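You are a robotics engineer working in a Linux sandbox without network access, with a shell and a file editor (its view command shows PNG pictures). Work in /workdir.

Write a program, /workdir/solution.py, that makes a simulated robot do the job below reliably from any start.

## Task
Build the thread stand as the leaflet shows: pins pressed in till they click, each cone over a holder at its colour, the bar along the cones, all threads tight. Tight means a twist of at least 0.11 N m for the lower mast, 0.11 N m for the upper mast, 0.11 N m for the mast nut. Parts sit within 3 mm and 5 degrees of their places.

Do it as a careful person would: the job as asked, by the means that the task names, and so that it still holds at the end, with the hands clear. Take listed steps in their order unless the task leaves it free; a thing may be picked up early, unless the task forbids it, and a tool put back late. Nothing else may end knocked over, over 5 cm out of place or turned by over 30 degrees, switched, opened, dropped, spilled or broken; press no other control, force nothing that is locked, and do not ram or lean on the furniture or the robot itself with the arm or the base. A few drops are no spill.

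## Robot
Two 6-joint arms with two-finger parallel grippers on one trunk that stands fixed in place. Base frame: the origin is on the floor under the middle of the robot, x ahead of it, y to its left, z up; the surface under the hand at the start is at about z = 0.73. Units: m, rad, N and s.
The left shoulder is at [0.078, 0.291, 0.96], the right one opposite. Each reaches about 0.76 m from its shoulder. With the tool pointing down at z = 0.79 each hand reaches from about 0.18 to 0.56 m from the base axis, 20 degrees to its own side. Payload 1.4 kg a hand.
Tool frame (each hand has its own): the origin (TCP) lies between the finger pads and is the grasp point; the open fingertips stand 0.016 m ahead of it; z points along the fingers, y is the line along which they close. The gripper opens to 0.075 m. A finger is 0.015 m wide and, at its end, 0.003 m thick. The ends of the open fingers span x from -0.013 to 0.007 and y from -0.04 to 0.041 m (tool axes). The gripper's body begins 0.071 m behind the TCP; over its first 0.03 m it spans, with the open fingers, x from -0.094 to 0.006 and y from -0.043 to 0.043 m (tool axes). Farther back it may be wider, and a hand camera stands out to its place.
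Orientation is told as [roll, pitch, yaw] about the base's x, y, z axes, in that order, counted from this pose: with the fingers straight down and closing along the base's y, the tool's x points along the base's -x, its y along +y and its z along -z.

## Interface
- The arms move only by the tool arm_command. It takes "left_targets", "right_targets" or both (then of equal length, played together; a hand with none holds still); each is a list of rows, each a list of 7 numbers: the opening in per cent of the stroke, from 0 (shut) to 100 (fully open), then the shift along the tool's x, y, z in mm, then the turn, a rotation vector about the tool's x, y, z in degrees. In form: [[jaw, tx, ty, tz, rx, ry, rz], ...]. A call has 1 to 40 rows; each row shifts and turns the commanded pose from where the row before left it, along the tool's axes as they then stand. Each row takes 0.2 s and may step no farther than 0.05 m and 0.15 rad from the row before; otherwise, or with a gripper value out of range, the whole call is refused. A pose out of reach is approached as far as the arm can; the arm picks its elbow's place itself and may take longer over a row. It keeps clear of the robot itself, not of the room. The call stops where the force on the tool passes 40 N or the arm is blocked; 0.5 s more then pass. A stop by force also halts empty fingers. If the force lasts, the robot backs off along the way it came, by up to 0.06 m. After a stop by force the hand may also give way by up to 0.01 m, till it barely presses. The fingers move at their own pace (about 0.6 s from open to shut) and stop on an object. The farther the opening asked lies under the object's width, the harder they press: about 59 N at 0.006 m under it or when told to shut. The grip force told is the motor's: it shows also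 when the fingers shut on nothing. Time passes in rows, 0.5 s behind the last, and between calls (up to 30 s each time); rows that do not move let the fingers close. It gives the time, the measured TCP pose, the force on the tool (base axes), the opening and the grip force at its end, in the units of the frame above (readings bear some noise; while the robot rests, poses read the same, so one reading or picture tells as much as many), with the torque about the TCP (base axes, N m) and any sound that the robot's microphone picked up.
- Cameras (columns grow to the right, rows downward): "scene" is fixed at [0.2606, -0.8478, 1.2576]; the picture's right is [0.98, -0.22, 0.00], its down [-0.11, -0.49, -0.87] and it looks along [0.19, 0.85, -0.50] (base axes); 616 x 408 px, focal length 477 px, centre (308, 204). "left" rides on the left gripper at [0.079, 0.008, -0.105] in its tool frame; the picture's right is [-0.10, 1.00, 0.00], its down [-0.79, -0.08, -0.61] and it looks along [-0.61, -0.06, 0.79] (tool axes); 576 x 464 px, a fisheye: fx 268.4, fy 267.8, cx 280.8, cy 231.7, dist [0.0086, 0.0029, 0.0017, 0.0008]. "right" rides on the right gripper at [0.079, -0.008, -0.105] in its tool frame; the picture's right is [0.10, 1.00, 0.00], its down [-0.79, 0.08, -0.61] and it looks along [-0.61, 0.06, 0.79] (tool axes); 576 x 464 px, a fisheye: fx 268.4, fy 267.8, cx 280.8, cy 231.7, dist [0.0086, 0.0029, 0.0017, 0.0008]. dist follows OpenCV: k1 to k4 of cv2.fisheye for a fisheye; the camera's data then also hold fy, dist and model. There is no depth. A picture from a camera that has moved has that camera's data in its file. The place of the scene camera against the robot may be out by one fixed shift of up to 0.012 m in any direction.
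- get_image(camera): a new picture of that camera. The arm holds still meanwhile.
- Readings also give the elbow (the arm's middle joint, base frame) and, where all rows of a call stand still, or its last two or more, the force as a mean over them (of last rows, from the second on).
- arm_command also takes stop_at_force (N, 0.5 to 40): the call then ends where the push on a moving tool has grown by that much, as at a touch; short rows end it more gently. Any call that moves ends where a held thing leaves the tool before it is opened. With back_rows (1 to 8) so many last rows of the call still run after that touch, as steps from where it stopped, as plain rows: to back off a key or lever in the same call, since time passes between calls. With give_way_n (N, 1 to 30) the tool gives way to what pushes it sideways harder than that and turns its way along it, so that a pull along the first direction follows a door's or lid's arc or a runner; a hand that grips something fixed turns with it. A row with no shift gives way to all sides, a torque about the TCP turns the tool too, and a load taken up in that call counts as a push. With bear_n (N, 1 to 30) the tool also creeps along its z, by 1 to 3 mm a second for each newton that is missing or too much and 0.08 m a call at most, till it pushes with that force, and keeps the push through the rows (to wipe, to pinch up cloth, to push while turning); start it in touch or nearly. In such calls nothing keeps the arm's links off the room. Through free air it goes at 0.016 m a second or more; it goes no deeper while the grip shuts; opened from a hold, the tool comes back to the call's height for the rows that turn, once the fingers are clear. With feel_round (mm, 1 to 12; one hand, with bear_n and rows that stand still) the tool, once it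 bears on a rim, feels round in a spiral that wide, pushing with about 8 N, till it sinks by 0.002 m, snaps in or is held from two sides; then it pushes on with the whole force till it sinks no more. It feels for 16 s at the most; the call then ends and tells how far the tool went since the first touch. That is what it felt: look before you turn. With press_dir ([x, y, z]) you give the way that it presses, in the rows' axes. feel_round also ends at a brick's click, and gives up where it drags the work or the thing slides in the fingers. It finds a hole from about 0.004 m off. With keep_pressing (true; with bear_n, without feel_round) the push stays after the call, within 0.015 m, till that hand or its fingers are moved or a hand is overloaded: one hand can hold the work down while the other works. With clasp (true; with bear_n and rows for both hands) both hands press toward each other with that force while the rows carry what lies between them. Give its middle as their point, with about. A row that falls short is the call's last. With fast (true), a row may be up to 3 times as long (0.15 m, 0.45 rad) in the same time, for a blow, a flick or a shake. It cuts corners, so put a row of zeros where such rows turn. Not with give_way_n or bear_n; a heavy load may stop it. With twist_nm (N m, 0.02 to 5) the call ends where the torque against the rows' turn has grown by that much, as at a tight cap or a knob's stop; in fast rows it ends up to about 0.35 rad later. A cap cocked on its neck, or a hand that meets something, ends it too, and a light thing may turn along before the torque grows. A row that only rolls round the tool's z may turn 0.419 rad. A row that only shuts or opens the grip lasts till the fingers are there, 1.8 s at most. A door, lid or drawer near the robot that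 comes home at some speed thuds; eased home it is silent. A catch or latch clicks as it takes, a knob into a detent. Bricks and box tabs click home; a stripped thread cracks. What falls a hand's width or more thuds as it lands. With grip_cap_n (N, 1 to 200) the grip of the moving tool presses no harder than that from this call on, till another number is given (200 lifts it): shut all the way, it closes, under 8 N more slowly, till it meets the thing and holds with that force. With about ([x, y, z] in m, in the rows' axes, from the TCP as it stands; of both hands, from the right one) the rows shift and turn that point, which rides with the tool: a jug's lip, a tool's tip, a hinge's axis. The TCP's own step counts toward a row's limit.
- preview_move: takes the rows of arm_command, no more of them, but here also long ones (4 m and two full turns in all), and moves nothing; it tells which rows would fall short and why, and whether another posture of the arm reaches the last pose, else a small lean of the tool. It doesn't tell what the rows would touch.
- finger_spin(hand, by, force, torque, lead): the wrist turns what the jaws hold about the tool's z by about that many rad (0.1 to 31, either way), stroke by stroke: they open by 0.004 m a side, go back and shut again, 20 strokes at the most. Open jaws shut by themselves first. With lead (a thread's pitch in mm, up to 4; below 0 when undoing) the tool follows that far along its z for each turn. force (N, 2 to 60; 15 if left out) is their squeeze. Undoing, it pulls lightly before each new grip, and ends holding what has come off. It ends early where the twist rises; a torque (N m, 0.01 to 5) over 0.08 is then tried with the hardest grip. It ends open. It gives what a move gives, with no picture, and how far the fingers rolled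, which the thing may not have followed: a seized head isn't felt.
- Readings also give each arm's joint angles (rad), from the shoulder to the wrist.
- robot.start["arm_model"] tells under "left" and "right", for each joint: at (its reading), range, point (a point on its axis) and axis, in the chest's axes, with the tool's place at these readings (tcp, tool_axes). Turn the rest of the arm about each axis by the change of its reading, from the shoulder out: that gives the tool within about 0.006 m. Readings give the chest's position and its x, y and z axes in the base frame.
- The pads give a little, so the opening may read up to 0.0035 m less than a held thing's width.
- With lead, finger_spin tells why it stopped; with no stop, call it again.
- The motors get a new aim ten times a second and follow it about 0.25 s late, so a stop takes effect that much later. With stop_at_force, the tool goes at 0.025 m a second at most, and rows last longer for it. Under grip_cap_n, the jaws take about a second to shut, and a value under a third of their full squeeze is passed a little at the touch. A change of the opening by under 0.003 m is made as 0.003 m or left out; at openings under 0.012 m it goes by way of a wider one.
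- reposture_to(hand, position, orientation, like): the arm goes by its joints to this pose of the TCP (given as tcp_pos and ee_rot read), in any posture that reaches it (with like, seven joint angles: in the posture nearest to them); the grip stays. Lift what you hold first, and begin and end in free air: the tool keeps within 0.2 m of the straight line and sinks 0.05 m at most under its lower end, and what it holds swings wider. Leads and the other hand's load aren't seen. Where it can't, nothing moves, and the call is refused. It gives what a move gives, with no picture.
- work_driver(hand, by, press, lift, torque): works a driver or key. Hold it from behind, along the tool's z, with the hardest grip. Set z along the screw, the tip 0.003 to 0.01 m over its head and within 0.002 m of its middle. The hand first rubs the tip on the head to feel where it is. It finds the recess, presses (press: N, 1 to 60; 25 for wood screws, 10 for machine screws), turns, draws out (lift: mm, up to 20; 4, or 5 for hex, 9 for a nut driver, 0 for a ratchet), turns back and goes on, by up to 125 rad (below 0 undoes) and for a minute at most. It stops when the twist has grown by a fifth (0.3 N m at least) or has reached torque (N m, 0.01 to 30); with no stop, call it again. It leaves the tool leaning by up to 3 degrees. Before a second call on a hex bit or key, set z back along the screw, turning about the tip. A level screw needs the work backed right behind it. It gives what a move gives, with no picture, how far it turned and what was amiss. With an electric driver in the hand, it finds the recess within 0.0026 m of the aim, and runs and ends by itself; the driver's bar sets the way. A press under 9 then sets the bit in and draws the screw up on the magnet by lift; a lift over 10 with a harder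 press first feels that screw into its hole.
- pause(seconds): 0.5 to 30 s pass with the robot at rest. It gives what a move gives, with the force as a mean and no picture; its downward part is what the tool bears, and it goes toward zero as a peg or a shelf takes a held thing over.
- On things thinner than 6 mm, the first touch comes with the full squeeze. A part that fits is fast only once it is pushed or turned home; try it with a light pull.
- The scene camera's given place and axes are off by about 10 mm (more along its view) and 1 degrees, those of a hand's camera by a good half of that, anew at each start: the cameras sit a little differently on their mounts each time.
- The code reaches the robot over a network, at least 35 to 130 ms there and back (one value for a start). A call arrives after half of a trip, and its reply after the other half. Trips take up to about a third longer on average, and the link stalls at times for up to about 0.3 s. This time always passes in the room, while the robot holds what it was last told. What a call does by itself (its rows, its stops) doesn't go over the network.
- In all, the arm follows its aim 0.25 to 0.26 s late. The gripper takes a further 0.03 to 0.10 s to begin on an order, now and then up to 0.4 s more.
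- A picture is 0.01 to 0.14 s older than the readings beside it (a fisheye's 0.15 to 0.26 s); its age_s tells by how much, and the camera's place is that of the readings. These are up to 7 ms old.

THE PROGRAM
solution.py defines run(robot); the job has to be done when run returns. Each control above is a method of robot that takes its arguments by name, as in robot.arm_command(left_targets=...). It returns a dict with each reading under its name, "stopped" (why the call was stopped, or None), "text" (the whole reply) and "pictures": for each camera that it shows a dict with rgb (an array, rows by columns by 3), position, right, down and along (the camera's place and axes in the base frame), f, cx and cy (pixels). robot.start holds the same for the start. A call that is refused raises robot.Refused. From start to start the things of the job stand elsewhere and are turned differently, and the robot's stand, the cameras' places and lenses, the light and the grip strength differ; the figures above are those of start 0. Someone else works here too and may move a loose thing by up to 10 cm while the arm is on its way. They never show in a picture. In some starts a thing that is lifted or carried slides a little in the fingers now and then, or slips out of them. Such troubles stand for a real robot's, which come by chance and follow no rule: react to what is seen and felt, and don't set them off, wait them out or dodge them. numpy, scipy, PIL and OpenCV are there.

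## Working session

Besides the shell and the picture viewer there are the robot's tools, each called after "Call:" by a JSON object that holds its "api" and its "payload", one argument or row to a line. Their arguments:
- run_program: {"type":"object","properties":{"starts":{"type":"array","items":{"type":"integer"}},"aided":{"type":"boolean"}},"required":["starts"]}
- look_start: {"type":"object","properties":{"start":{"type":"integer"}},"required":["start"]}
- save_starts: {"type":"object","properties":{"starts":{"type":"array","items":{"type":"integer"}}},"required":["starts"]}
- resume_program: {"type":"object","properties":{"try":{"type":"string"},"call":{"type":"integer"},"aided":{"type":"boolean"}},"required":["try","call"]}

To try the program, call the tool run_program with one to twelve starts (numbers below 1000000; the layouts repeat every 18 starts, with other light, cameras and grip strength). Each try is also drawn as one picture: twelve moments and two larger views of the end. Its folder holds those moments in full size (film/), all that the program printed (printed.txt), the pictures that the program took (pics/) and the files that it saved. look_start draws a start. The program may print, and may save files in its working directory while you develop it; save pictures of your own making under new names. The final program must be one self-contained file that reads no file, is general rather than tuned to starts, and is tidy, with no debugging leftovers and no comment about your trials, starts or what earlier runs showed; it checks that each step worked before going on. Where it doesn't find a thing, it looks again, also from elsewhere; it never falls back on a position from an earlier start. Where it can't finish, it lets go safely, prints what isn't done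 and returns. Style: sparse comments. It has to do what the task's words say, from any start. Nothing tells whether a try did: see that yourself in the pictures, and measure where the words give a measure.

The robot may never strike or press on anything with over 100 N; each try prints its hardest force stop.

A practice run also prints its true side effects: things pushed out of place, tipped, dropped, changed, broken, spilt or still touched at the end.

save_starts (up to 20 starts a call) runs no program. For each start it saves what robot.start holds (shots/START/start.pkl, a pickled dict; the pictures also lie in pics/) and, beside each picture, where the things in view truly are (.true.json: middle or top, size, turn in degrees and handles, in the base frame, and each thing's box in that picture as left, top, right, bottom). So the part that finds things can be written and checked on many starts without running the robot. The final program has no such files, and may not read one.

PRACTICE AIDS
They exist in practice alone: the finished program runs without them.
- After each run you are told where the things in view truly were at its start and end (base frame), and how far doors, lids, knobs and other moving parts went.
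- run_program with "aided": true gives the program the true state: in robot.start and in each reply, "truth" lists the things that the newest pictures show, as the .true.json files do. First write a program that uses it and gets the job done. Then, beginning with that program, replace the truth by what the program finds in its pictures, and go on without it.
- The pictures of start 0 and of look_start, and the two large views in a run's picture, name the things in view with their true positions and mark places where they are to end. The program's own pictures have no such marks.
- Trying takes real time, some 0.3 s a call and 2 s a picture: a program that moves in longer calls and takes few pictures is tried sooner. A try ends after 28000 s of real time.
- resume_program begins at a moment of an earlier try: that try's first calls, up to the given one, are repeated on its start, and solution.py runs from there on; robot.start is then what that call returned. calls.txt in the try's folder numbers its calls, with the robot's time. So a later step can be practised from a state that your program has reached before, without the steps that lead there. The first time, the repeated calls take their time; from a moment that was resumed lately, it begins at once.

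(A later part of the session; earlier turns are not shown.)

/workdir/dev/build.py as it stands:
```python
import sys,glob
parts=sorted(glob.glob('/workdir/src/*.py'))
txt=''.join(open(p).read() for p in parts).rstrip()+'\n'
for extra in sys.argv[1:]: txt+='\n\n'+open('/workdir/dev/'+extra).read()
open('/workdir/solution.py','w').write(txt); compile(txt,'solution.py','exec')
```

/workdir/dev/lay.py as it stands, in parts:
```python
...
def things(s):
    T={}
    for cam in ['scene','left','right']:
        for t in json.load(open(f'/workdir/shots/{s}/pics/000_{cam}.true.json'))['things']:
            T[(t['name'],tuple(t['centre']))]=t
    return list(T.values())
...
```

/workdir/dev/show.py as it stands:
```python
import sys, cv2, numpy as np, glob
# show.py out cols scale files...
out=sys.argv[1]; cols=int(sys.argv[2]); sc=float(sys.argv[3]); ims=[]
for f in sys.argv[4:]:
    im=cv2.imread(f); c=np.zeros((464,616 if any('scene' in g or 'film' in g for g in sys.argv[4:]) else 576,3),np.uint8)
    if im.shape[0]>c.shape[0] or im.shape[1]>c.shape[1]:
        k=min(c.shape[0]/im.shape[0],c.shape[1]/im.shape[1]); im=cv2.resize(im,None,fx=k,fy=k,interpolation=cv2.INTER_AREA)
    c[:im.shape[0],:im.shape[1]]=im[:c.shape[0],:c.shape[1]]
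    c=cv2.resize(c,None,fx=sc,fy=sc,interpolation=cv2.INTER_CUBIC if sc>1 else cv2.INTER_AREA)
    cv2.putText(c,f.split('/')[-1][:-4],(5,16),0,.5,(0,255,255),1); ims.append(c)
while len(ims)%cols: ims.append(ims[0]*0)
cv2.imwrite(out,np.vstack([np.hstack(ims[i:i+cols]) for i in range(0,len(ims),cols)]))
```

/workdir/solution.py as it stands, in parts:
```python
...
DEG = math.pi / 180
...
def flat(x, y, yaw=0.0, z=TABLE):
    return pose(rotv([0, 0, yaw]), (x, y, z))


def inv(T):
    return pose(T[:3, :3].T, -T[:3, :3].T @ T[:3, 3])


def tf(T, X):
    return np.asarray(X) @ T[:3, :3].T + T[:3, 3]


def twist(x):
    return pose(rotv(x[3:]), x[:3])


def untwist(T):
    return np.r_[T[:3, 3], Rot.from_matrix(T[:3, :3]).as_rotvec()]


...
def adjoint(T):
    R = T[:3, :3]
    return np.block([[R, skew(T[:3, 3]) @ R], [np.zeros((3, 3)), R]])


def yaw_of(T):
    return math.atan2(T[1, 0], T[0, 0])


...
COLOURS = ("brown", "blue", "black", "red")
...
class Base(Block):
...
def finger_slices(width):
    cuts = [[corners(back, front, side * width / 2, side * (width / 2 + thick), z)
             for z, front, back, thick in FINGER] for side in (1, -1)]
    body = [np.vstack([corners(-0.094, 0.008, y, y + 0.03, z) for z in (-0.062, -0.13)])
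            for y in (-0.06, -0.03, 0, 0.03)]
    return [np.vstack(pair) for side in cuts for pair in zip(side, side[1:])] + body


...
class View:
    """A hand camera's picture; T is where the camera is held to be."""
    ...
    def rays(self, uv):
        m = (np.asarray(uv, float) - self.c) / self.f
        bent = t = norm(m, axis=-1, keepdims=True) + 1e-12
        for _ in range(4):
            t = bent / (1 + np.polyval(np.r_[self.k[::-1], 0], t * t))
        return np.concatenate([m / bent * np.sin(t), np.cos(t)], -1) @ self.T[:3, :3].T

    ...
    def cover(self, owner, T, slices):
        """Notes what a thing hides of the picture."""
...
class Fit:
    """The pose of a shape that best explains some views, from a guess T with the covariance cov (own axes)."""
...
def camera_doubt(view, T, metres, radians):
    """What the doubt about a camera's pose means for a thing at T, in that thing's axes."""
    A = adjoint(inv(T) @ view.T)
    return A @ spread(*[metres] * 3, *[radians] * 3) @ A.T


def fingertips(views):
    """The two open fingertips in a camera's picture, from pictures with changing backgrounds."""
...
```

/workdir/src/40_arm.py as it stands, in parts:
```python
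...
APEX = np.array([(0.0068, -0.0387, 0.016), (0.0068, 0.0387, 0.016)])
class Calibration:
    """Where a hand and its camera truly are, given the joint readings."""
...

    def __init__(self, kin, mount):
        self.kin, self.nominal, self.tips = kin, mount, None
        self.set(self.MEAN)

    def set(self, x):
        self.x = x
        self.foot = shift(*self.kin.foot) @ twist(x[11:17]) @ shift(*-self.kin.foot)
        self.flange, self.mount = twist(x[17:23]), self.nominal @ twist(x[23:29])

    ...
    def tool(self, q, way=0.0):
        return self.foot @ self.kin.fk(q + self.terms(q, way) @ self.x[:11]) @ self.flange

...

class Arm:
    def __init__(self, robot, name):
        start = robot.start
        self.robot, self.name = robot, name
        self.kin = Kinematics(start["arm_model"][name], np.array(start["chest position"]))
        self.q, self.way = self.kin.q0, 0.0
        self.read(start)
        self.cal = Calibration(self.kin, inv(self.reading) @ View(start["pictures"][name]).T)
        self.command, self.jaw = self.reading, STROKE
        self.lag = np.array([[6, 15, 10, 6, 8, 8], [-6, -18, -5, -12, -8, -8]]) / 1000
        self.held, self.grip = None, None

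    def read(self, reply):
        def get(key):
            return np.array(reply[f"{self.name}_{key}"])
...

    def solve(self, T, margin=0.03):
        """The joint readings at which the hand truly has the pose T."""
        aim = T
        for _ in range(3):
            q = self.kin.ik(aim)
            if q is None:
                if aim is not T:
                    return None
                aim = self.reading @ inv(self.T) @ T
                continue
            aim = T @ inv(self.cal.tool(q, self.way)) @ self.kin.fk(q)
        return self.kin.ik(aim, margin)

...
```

View /workdir/start0/pics/000_scene.png

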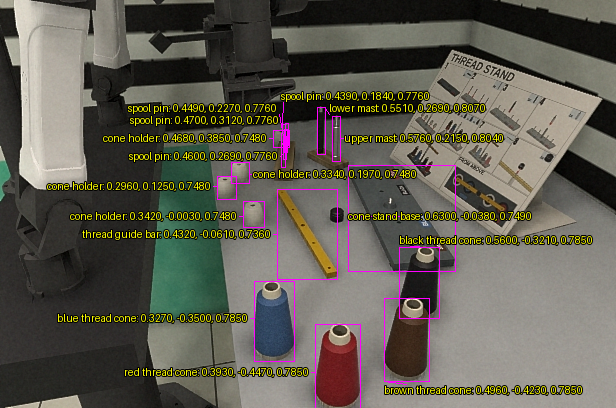

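View /workdir/v/lay.png

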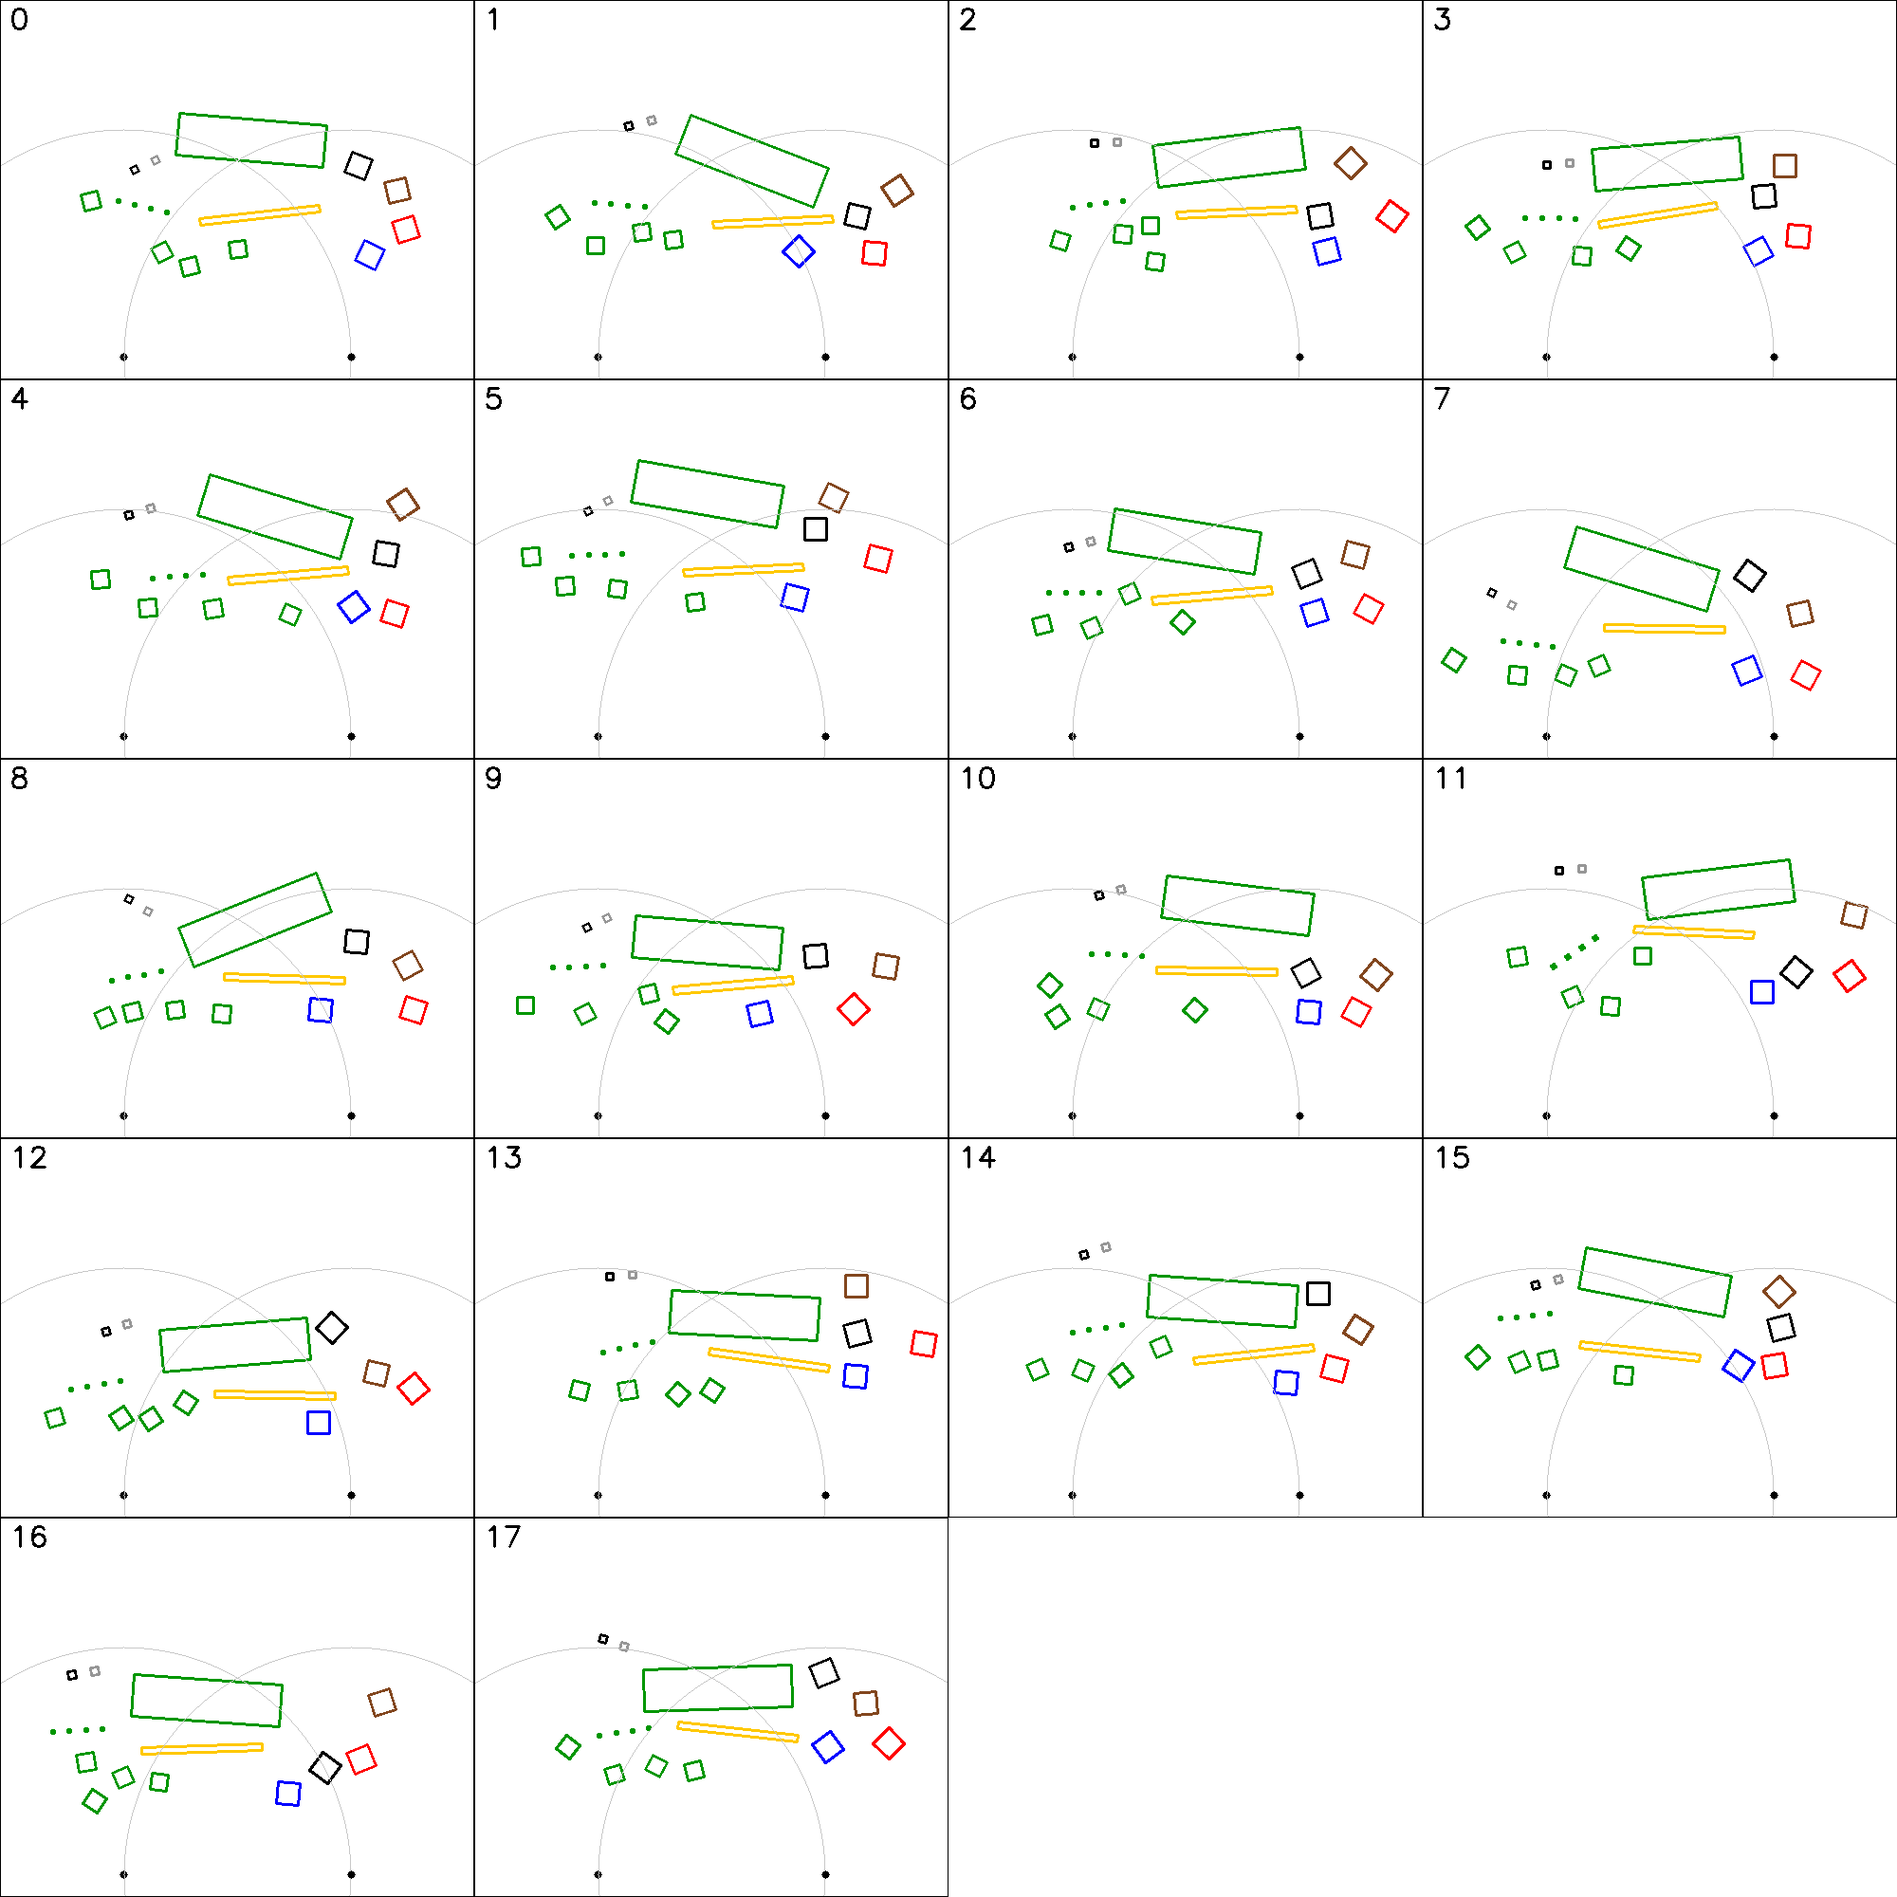

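```bash
cd /workdir; ls v; ls runs/003_start0 runs/003_start0/pics; python3 - <<'E'
import sys; sys.path.insert(0,'dev')
from lay import things
for s in range(18):
    T=things(s)
    print(s,[ (t['name'][:6],t['centre'][:2],t['yaw']) for t in T if t['name'] in('cone stand base','lower mast','upper mast','thread guide bar')])
print(things(0)[0])
print({t['name'] for s in range(18) for t in things(s)})
E
```

```text
a.png
lay.png
leaf.png
m_left0.png
m_left1.png
m_left2.png
m_right0.png
m_right1.png
m_right2.png
m_scene0.png
m_scene1.png
m_scene2.png
runs/003_start0:
calls.txt
film
film.png
log.pkl
pics
printed.txt
solution.py

runs/003_start0/pics:
000_left.json
000_left.png
000_right.json
000_right.png
000_scene.json
000_scene.png
029_left.json
029_left.png
031_left.json
031_left.png
035_left.json
035_left.png
037_left.json
037_left.png
039_left.json
039_left.png
042_left.json
042_left.png
044_left.json
044_left.png
046_left.json
046_left.png
049_right.json
049_right.png
050_scene.json
050_scene.png
053_right.json
053_right.png
0 [('cone s', [0.63, -0.038], 85.0), ('thread', [0.432, -0.061], -84.0), ('lower ', [0.551, 0.269], 25.0), ('upper ', [0.576, 0.215], 25.0)]
1 [('cone s', [0.573, -0.108], -111.0), ('thread', [0.415, -0.163], -87.0), ('lower ', [0.667, 0.216], 14.0), ('upper ', [0.681, 0.157], 14.0)]
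2 [('cone s', [0.583, -0.115], 97.0), ('thread', [0.44, -0.135], -87.0), ('lower ', [0.622, 0.238], 1.0), ('upper ', [0.623, 0.178], 1.0)]
3 [('cone s', [0.567, -0.02], -85.0), ('thread', [0.432, 0.005], -81.0), ('lower ', [0.565, 0.296], 5.0), ('upper ', [0.57, 0.237], 5.0)]
4 [('cone s', [0.636, -0.1], 73.0), ('thread', [0.482, -0.136], -85.0), ('lower ', [0.641, 0.284], 16.0), ('upper ', [0.658, 0.226], 16.0)]
5 [('cone s', [0.697, 0.01], 80.0), ('thread', [0.496, -0.087], -87.0), ('lower ', [0.652, 0.324], 27.0), ('upper ', [0.68, 0.271], 27.0)]
6 [('cone s', [0.572, 0.001], -99.0), ('thread', [0.43, -0.07], -85.0), ('lower ', [0.556, 0.307], 14.0), ('upper ', [0.571, 0.248], 14.0)]
7 [('cone s', [0.499, 0.046], 73.0), ('thread', [0.341, -0.014], -91.0), ('lower ', [0.437, 0.441], -32.0), ('upper ', [0.405, 0.39], -32.0)]
8 [('cone s', [0.575, -0.048], -68.0), ('thread', [0.418, -0.126], -92.0), ('lower ', [0.628, 0.285], -31.0), ('upper ', [0.597, 0.233], -31.0)]
9 [('cone s', [0.515, 0.008], -95.0), ('thread', [0.401, -0.058], -85.0), ('lower ', [0.553, 0.326], 27.0), ('upper ', [0.58, 0.273], 27.0)]
10 [('cone s', [0.611, -0.138], -97.0), ('thread', [0.439, -0.083], -91.0), ('lower ', [0.64, 0.226], 14.0), ('upper ', [0.655, 0.168], 14.0)]
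11 [('cone s', [0.653, -0.156], 97.0), ('thread', [0.541, -0.091], -93.0), ('lower ', [0.703, 0.264], 5.0), ('upper ', [0.709, 0.204], 5.0)]
12 [('cone s', [0.455, 0.005], 95.0), ('thread', [0.321, -0.101], -91.0), ('lower ', [0.489, 0.345], 20.0), ('upper ', [0.51, 0.289], 20.0)]
13 [('cone s', [0.531, -0.088], -93.0), ('thread', [0.413, -0.153], -98.0), ('lower ', [0.635, 0.267], 2.0), ('upper ', [0.638, 0.207], 2.0)]
14 [('cone s', [0.569, -0.099], -94.0), ('thread', [0.43, -0.182], -84.0), ('lower ', [0.691, 0.266], 19.0), ('upper ', [0.711, 0.209], 19.0)]
15 [('cone s', [0.618, 0.011], -101.0), ('thread', [0.437, 0.051], -96.0), ('lower ', [0.611, 0.326], 14.0), ('upper ', [0.626, 0.267], 14.0)]
16 [('cone s', [0.517, 0.079], 86.0), ('thread', [0.389, 0.091], -88.0), ('lower ', [0.585, 0.433], 8.0), ('upper ', [0.593, 0.374], 8.0)]
17 [('cone s', [0.548, -0.019], -88.0), ('thread', [0.434, -0.07], -96.0), ('lower ', [0.679, 0.285], -19.0), ('upper ', [0.66, 0.228], -19.0)]
{'name': 'cone stand base', 'centre': [0.63, -0.038, 0.749], 'size': [0.39, 0.111, 0.039], 'yaw': 85.0, 'tilt': 0, 'foot_top_z': [0.73, 0.769], 'box': [210, 242, 352, 299]}
{'red thread cone', 'cone holder', 'lower mast', 'blue thread cone', 'thread guide bar', 'black thread cone', 'upper mast', 'spool pin', 'brown thread cone', 'cone stand base'}
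```

View /workdir/v/leaf.png

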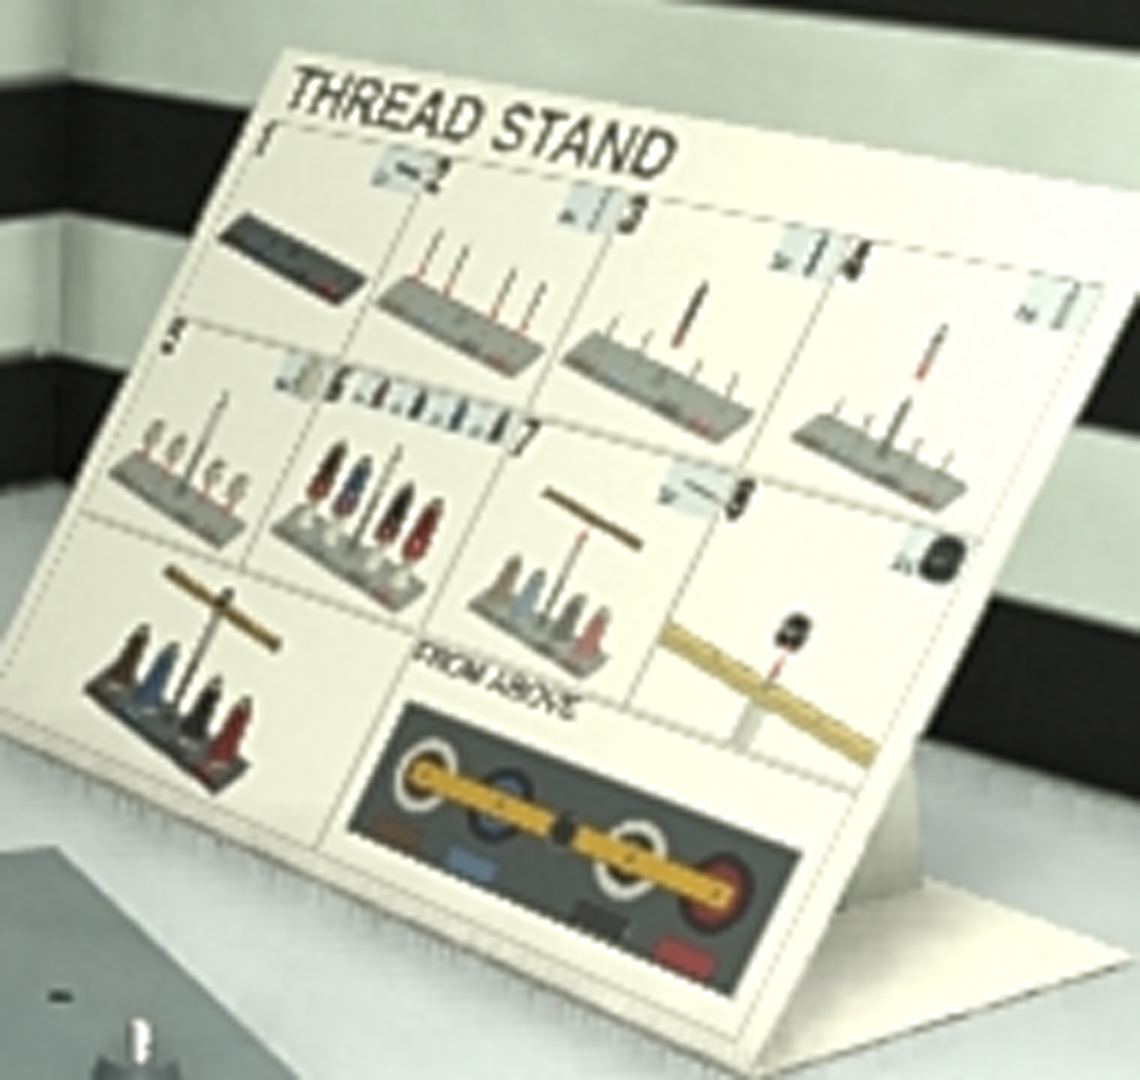

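```bash
cd /workdir; python3 dev/show.py v/a.png 3 1 runs/003_start0/pics/0{29,31,35,37,39,42,44,46}_left.png runs/003_start0/pics/049_right.png
```

```text
(no output)
```

View /workdir/v/a.png

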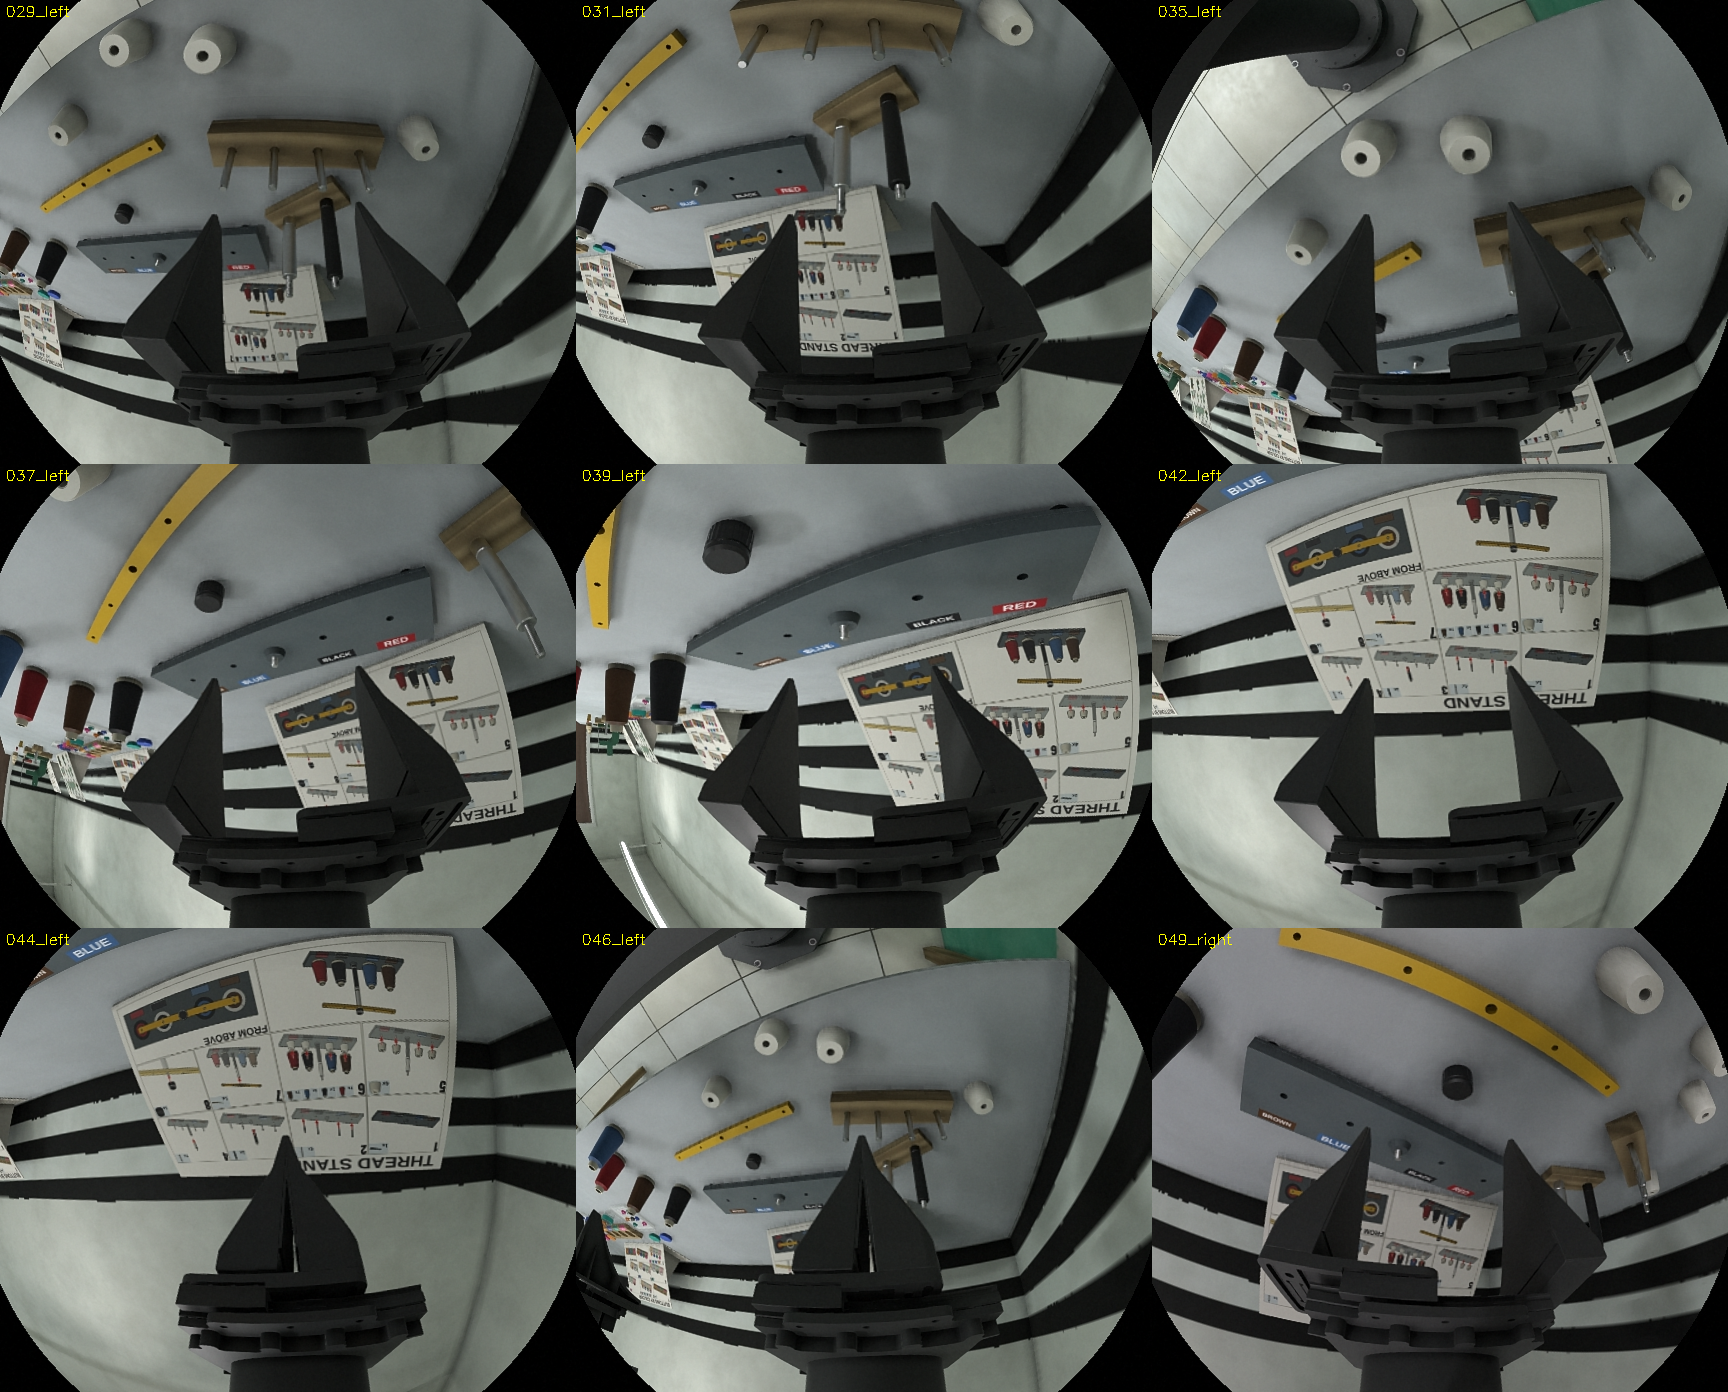

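```bash
cd /workdir; python3 - <<'E'
import re
s=open('src/40_arm.py').read()
old=s[s.index("class Arm:"):s.index("class Arm:")+len("class Arm:")]
new='''def calibrate(arms, sightings):
    """Fits the arms' errors to their fingertips and to sightings of the base; those of a group saw it in one place."""
    groups = sorted({s.group for s in sightings})
    places = {s.group: s.view.T @ s.seen for s in sightings}
    places = {g: flat(*T[:2, 3], yaw_of(T)) for g, T in places.items()}
    n = len(Calibration.SIGMA)
    for _ in range(8):
        size = n * len(arms) + 3 * len(groups)
        H, b = np.eye(size), np.zeros(size)
        for k, arm in enumerate(arms):
            cal, own = arm.cal, np.arange(n) + n * k
            H[own, own] = cal.SIGMA ** -2
            b[own] = (cal.MEAN - cal.x) / cal.SIGMA ** 2
            if cal.tips is not None:
                pixels = [cal.lens.pixels(tf(inv(cal.mount @ twist(d)), APEX)).ravel()
                          for d in np.vstack([np.zeros(6), 1e-5 * np.eye(6)])]
                J = (np.array(pixels[1:]) - pixels[0]).T / 1e-5
                H[np.ix_(own[23:], own[23:])] += J.T @ J / 0.5 ** 2
                b[own[23:]] += J.T @ (cal.tips.ravel() - pixels[0]) / 0.5 ** 2
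        for s in sightings:
            arm, B = s.view.arm, places[s.group]
            camera, J = arm.cal.camera(s.view.q, s.view.way)
            r = untwist(inv(s.seen) @ inv(camera) @ B)
            J = np.hstack([adjoint(inv(B)) @ J, -np.eye(6)[:, [0, 1, 5]]])
            own = np.r_[np.arange(n) + n * arms.index(arm), np.arange(3) + n * len(arms) + 3 * groups.index(s.group)]
            s.misfit = r @ s.weight @ r
            W = s.weight / (1 + s.misfit / 20)
            H[np.ix_(own, own)] += J.T @ W @ J
            b[own] += J.T @ W @ r
        step = np.linalg.solve(H, b)
        for k, arm in enumerate(arms):
            arm.cal.set(arm.cal.x + step[n * k:n * k + n])
        for g, move in zip(groups, step[n * len(arms):].reshape(-1, 3)):
            places[g] = places[g] @ flat(*move, z=0)
    return places


class Sighting:
    """Where the base lay in one picture."""

    def __init__(self, view, fit, group):
        self.view, self.seen, self.group, self.misfit = view, inv(view.T) @ fit.T, group, 0.0
        cov = 2 * np.linalg.inv(fit.info + np.eye(6)) + camera_doubt(view, fit.T, 0.0006, 0.002)
        self.weight = np.linalg.inv(cov)


class Arm:'''
s=s.replace(old,new)
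s=s.replace('''    def __init__(self, kin, mount):
        self.kin, self.nominal, self.tips = kin, mount, None
''','''    def __init__(self, kin, lens, mount):
        self.kin, self.lens, self.nominal, self.tips = kin, lens, mount, None
''')
s=s.replace('''        self.cal = Calibration(self.kin, inv(self.reading) @ View(start["pictures"][name]).T)
''','''        lens = View(start["pictures"][name])
        self.cal = Calibration(self.kin, lens, inv(self.reading) @ lens.T)
''')
s=s.replace('''    def solve(self, T, margin=0.03):''','''    def view(self, picture):
        view = View(picture)
        view.arm, view.q, view.way, view.width = self, self.q, self.way, self.width
        self.pose_view(view)
        return view

    def pose_view(self, view):
        view.T = self.cal.tool(view.q, view.way) @ self.cal.mount

    def solve(self, T, margin=0.03):''')
open('src/40_arm.py','w').write(s)
E
python3 dev/build.py
cat > dev/t11.py <<'E'
import os; os.environ['OMP_NUM_THREADS']='1'
import sys,time,pickle; sys.path[:0]=['/workdir','/workdir/dev']
from solution import *
np.set_printoptions(precision=2,suppress=True,linewidth=200)
class R: pass
def load(st,x,y,yaw):
    LL=pickle.load(open(f'/workdir/runs/004_start{st}/log.pkl','rb')); r=R(); r.start=LL[0]; L=LL[1:]
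    arms=[Arm(r,n) for n in('left','right')]; V={}
    for a in arms:
        V[a.name]=[]
        for d in L:
            if d['arm']==a.name:
                a.read(d['state']); v=a.view(d['pictures'][a.name]); v.truth=d.get('truth'); V[a.name].append(v)
        a.cal.tips=fingertips(V[a.name][::4])
    return arms,V,flat(x,y,yaw*DEG)
if __name__=='__main__':
  for st,p in {12:(.455,.005,95),9:(.515,.008,-95)}.items():
    arms,V,B=load(st,*p); sh=Base(); sh.order=COLOURS; S=[]
    for a in arms:
        for v in V[a.name]:
            v.cover('hand',a.cal.tool(v.q,v.way),finger_slices(.075))
            f=Fit([v],sh,B,camera_doubt(v,B,.008,.035)); v.slopes={}
            if f.score>.6 and f.count>120: S.append(Sighting(v,f,0))
    print(st,len(S))
    t=time.time(); P=calibrate(arms,S); print(time.time()-t,P[0][:3,3]*1e3,yaw_of(P[0])/DEG,np.median([s.misfit for s in S]))
    full=[a.cal.x.copy() for a in arms]; Bf=P[0]
    for a in arms: print(a.cal.x*1e3)
    TT=[s.view.arm.cal.tool(s.view.q,s.view.way) for s in S]
    rng=np.random.default_rng(0)
    for n in(3,5,8,12,20):
        E=[];F=[]
        for rep in range(4):
            for a in arms: a.cal.set(a.cal.MEAN)
            sub=[s for a in arms for s in rng.choice([s for s in S if s.view.arm is a],n,replace=False)]
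            P=calibrate(arms,sub)
            for s,T in zip(S,TT):
                if s in sub: continue
                v=s.view; cam=v.arm.cal.camera(v.q,v.way)[0]; e=untwist(inv(P[0])@cam@s.seen); E.append(e)
                F.append(untwist(inv(inv(Bf)@T)@inv(P[0])@v.arm.cal.tool(v.q,v.way)))
        sc=np.r_[[1e3]*3,[1/DEG]*3]
        print(n,np.percentile(np.abs(E),80,axis=0)*sc,np.percentile(np.abs(F),80,axis=0)*sc)
E
python3 dev/t11.py
```

```text
12 143
0.36824917793273926 [453.61   6.94 730.  ] 94.89501203115513 0.9034885876767051
[  8.29  -5.52  -3.63  -1.63  25.43 -25.69   0.6    1.32   1.47   1.93   5.65  -0.2    0.17  -0.74  -1.72  -5.13  -0.59  -0.18  -0.02  -4.03   0.53   0.67   0.64   0.09  -5.47  -5.52   5.45  -3.03
  -0.28]
[-3.74 -9.   -4.48 10.54 -5.23 48.94  0.56  1.08  2.01  2.12  6.95  0.2  -0.17 -1.81 -4.64 -7.63 -0.27  0.09  0.2  -3.12 -1.93 -0.8   1.34 -1.33 -0.16  6.01 -6.76  1.79  3.12]
3 [1.93 1.98 1.48 0.32 0.24 0.27] [1.52 1.52 1.05 0.2  0.23 0.2 ]
5 [1.75 1.46 1.16 0.29 0.23 0.2 ] [0.92 0.9  1.33 0.19 0.2  0.11]
8 [1.53 1.16 0.82 0.18 0.18 0.19] [0.97 0.67 0.77 0.1  0.12 0.05]
12 [1.4  1.08 1.04 0.2  0.18 0.18] [0.72 0.65 0.58 0.1  0.11 0.07]
20 [1.33 0.97 0.8  0.19 0.16 0.16] [0.47 0.41 0.37 0.05 0.07 0.03]
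9 138
0.34760522842407227 [526.17  15.68 730.  ] -94.7130806469556 1.1406207649534563
[-19.56  23.08 -21.84 -16.31 -18.73 -11.92   0.29   1.36   1.15   2.14   4.41   0.44   2.54  -2.6    0.13 -25.95   1.39  -0.2    0.32  -3.36  -1.98  -0.78  -0.5   -3.68  -4.51  -0.52  -1.6    8.76
  11.9 ]
[  6.93  -3.29  -6.51 -62.38  -9.69  74.58   0.4    0.57  -1.21   1.57   3.94  -0.44  -2.54  -1.25  -3.37  -8.87   0.49  -0.22   0.11  -4.17  -0.34   1.34   2.11   2.76   5.2   -1.82   3.72  -3.52
   0.98]
3 [2.34 2.37 2.91 0.46 0.52 0.37] [1.7  2.08 1.56 0.38 0.41 0.35]
5 [1.81 1.63 1.33 0.24 0.39 0.34] [1.29 1.21 0.92 0.24 0.27 0.16]
8 [1.74 1.38 1.15 0.24 0.33 0.26] [0.84 0.88 0.77 0.18 0.19 0.1 ]
12 [1.46 1.21 0.97 0.23 0.27 0.27] [0.7  0.7  0.57 0.13 0.12 0.08]
20 [1.38 1.02 0.89 0.2  0.25 0.27] [0.44 0.61 0.4  0.08 0.1  0.06]
```

```bash
cd /workdir; cat > dev/t12.py <<'E'
from t11 import *
import solution
Calibration.SIGMA[14:17]=.02; Calibration.SIGMA[17:23]=1e-5; Calibration.SIGMA[11:14]=.005
D={}
for st,p in {12:(.455,.005,95),9:(.515,.008,-95)}.items():
    arms,V,B=load(st,*p); sh=Base(); sh.order=COLOURS; S=[]
    for a in arms:
        for v in V[a.name]:
            v.cover('hand',a.cal.tool(v.q,v.way),finger_slices(.075))
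            f=Fit([v],sh,B,camera_doubt(v,B,.008,.035)); v.slopes={}
            if f.score>.6 and f.count>120: S.append(Sighting(v,f,0))
    tips=[a.cal.tips for a in arms]
    for a in arms: a.cal.tips=None
    P=calibrate(arms,S); print(P[0][:3,3]*1e3,yaw_of(P[0])/DEG,np.median([s.misfit for s in S]))
    for a,t in zip(arms,tips):
        print(a.cal.x*1e3); L=a.cal.lens; L.T=a.cal.mount; r=L.rays(t); o=L.T[:3,3]
        print(V[a.name][0].width,[(o+k*(z-o[2])/k[2])*1e3 for z in(.016,.02) for k in r])
E
cd dev; python3 t12.py
```

```text
[453.24   7.14 730.  ] 94.92942012774252 0.9384046622207041
[  6.    -6.06  -3.63   0.15  25.18 -24.7    0.63   1.17   0.83   1.98   5.69  -0.39   0.03  -2.01  -1.4   -5.4   -2.67   0.     0.    -0.     0.     0.     0.     0.31  -2.03  -9.42   6.32  -4.18
   0.16]
0.0751 [array([  3.17, -40.91,  16.  ]), array([ 3.1 , 40.21, 16.  ]), array([  0.53, -42.47,  20.  ]), array([ 0.45, 41.2 , 20.  ])]
[-2.42 -9.73 -4.19 11.28 -5.12 44.05  0.62  1.07  1.68  2.15  7.02  0.39 -0.03 -2.7  -4.35 -7.96 -1.07 -0.   -0.    0.   -0.   -0.    0.   -0.62  2.11  2.86 -7.63 -0.46  9.25]
0.0751 [array([  4.85, -39.34,  16.  ]), array([ 4.12, 41.09, 16.  ]), array([  2.48, -40.37,  20.  ]), array([ 1.72, 42.76, 20.  ])]
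[525.69  14.85 730.  ] -94.81071670621529 1.19429392417584
[-12.95  25.94 -21.81 -14.29 -18.94 -12.94   0.29   1.04   0.62   2.19   4.46   0.81   2.6   -4.53  -1.36 -29.02   5.75   0.    -0.    -0.    -0.    -0.     0.    -3.82  -1.32  -3.92  -1.37  11.72
  11.43]
0.0749 [array([  3.23, -40.31,  16.  ]), array([ 3.42, 40.49, 16.  ]), array([  0.64, -41.76,  20.  ]), array([ 0.83, 41.67, 20.  ])]
[  4.53  -2.1   -5.19 -61.54  -9.77  70.26   0.37   0.24  -1.69   1.6    3.96  -0.81  -2.6   -2.23  -3.68  -9.77   2.01  -0.     0.    -0.     0.     0.     0.     3.62   8.79  -5.87   4.89  -7.58
   7.34]
0.0749 [array([  4.05, -39.9 ,  16.  ]), array([ 3.25, 41.28, 16.  ]), array([  1.84, -40.98,  20.  ]), array([ 1.02, 42.68, 20.  ])]
```

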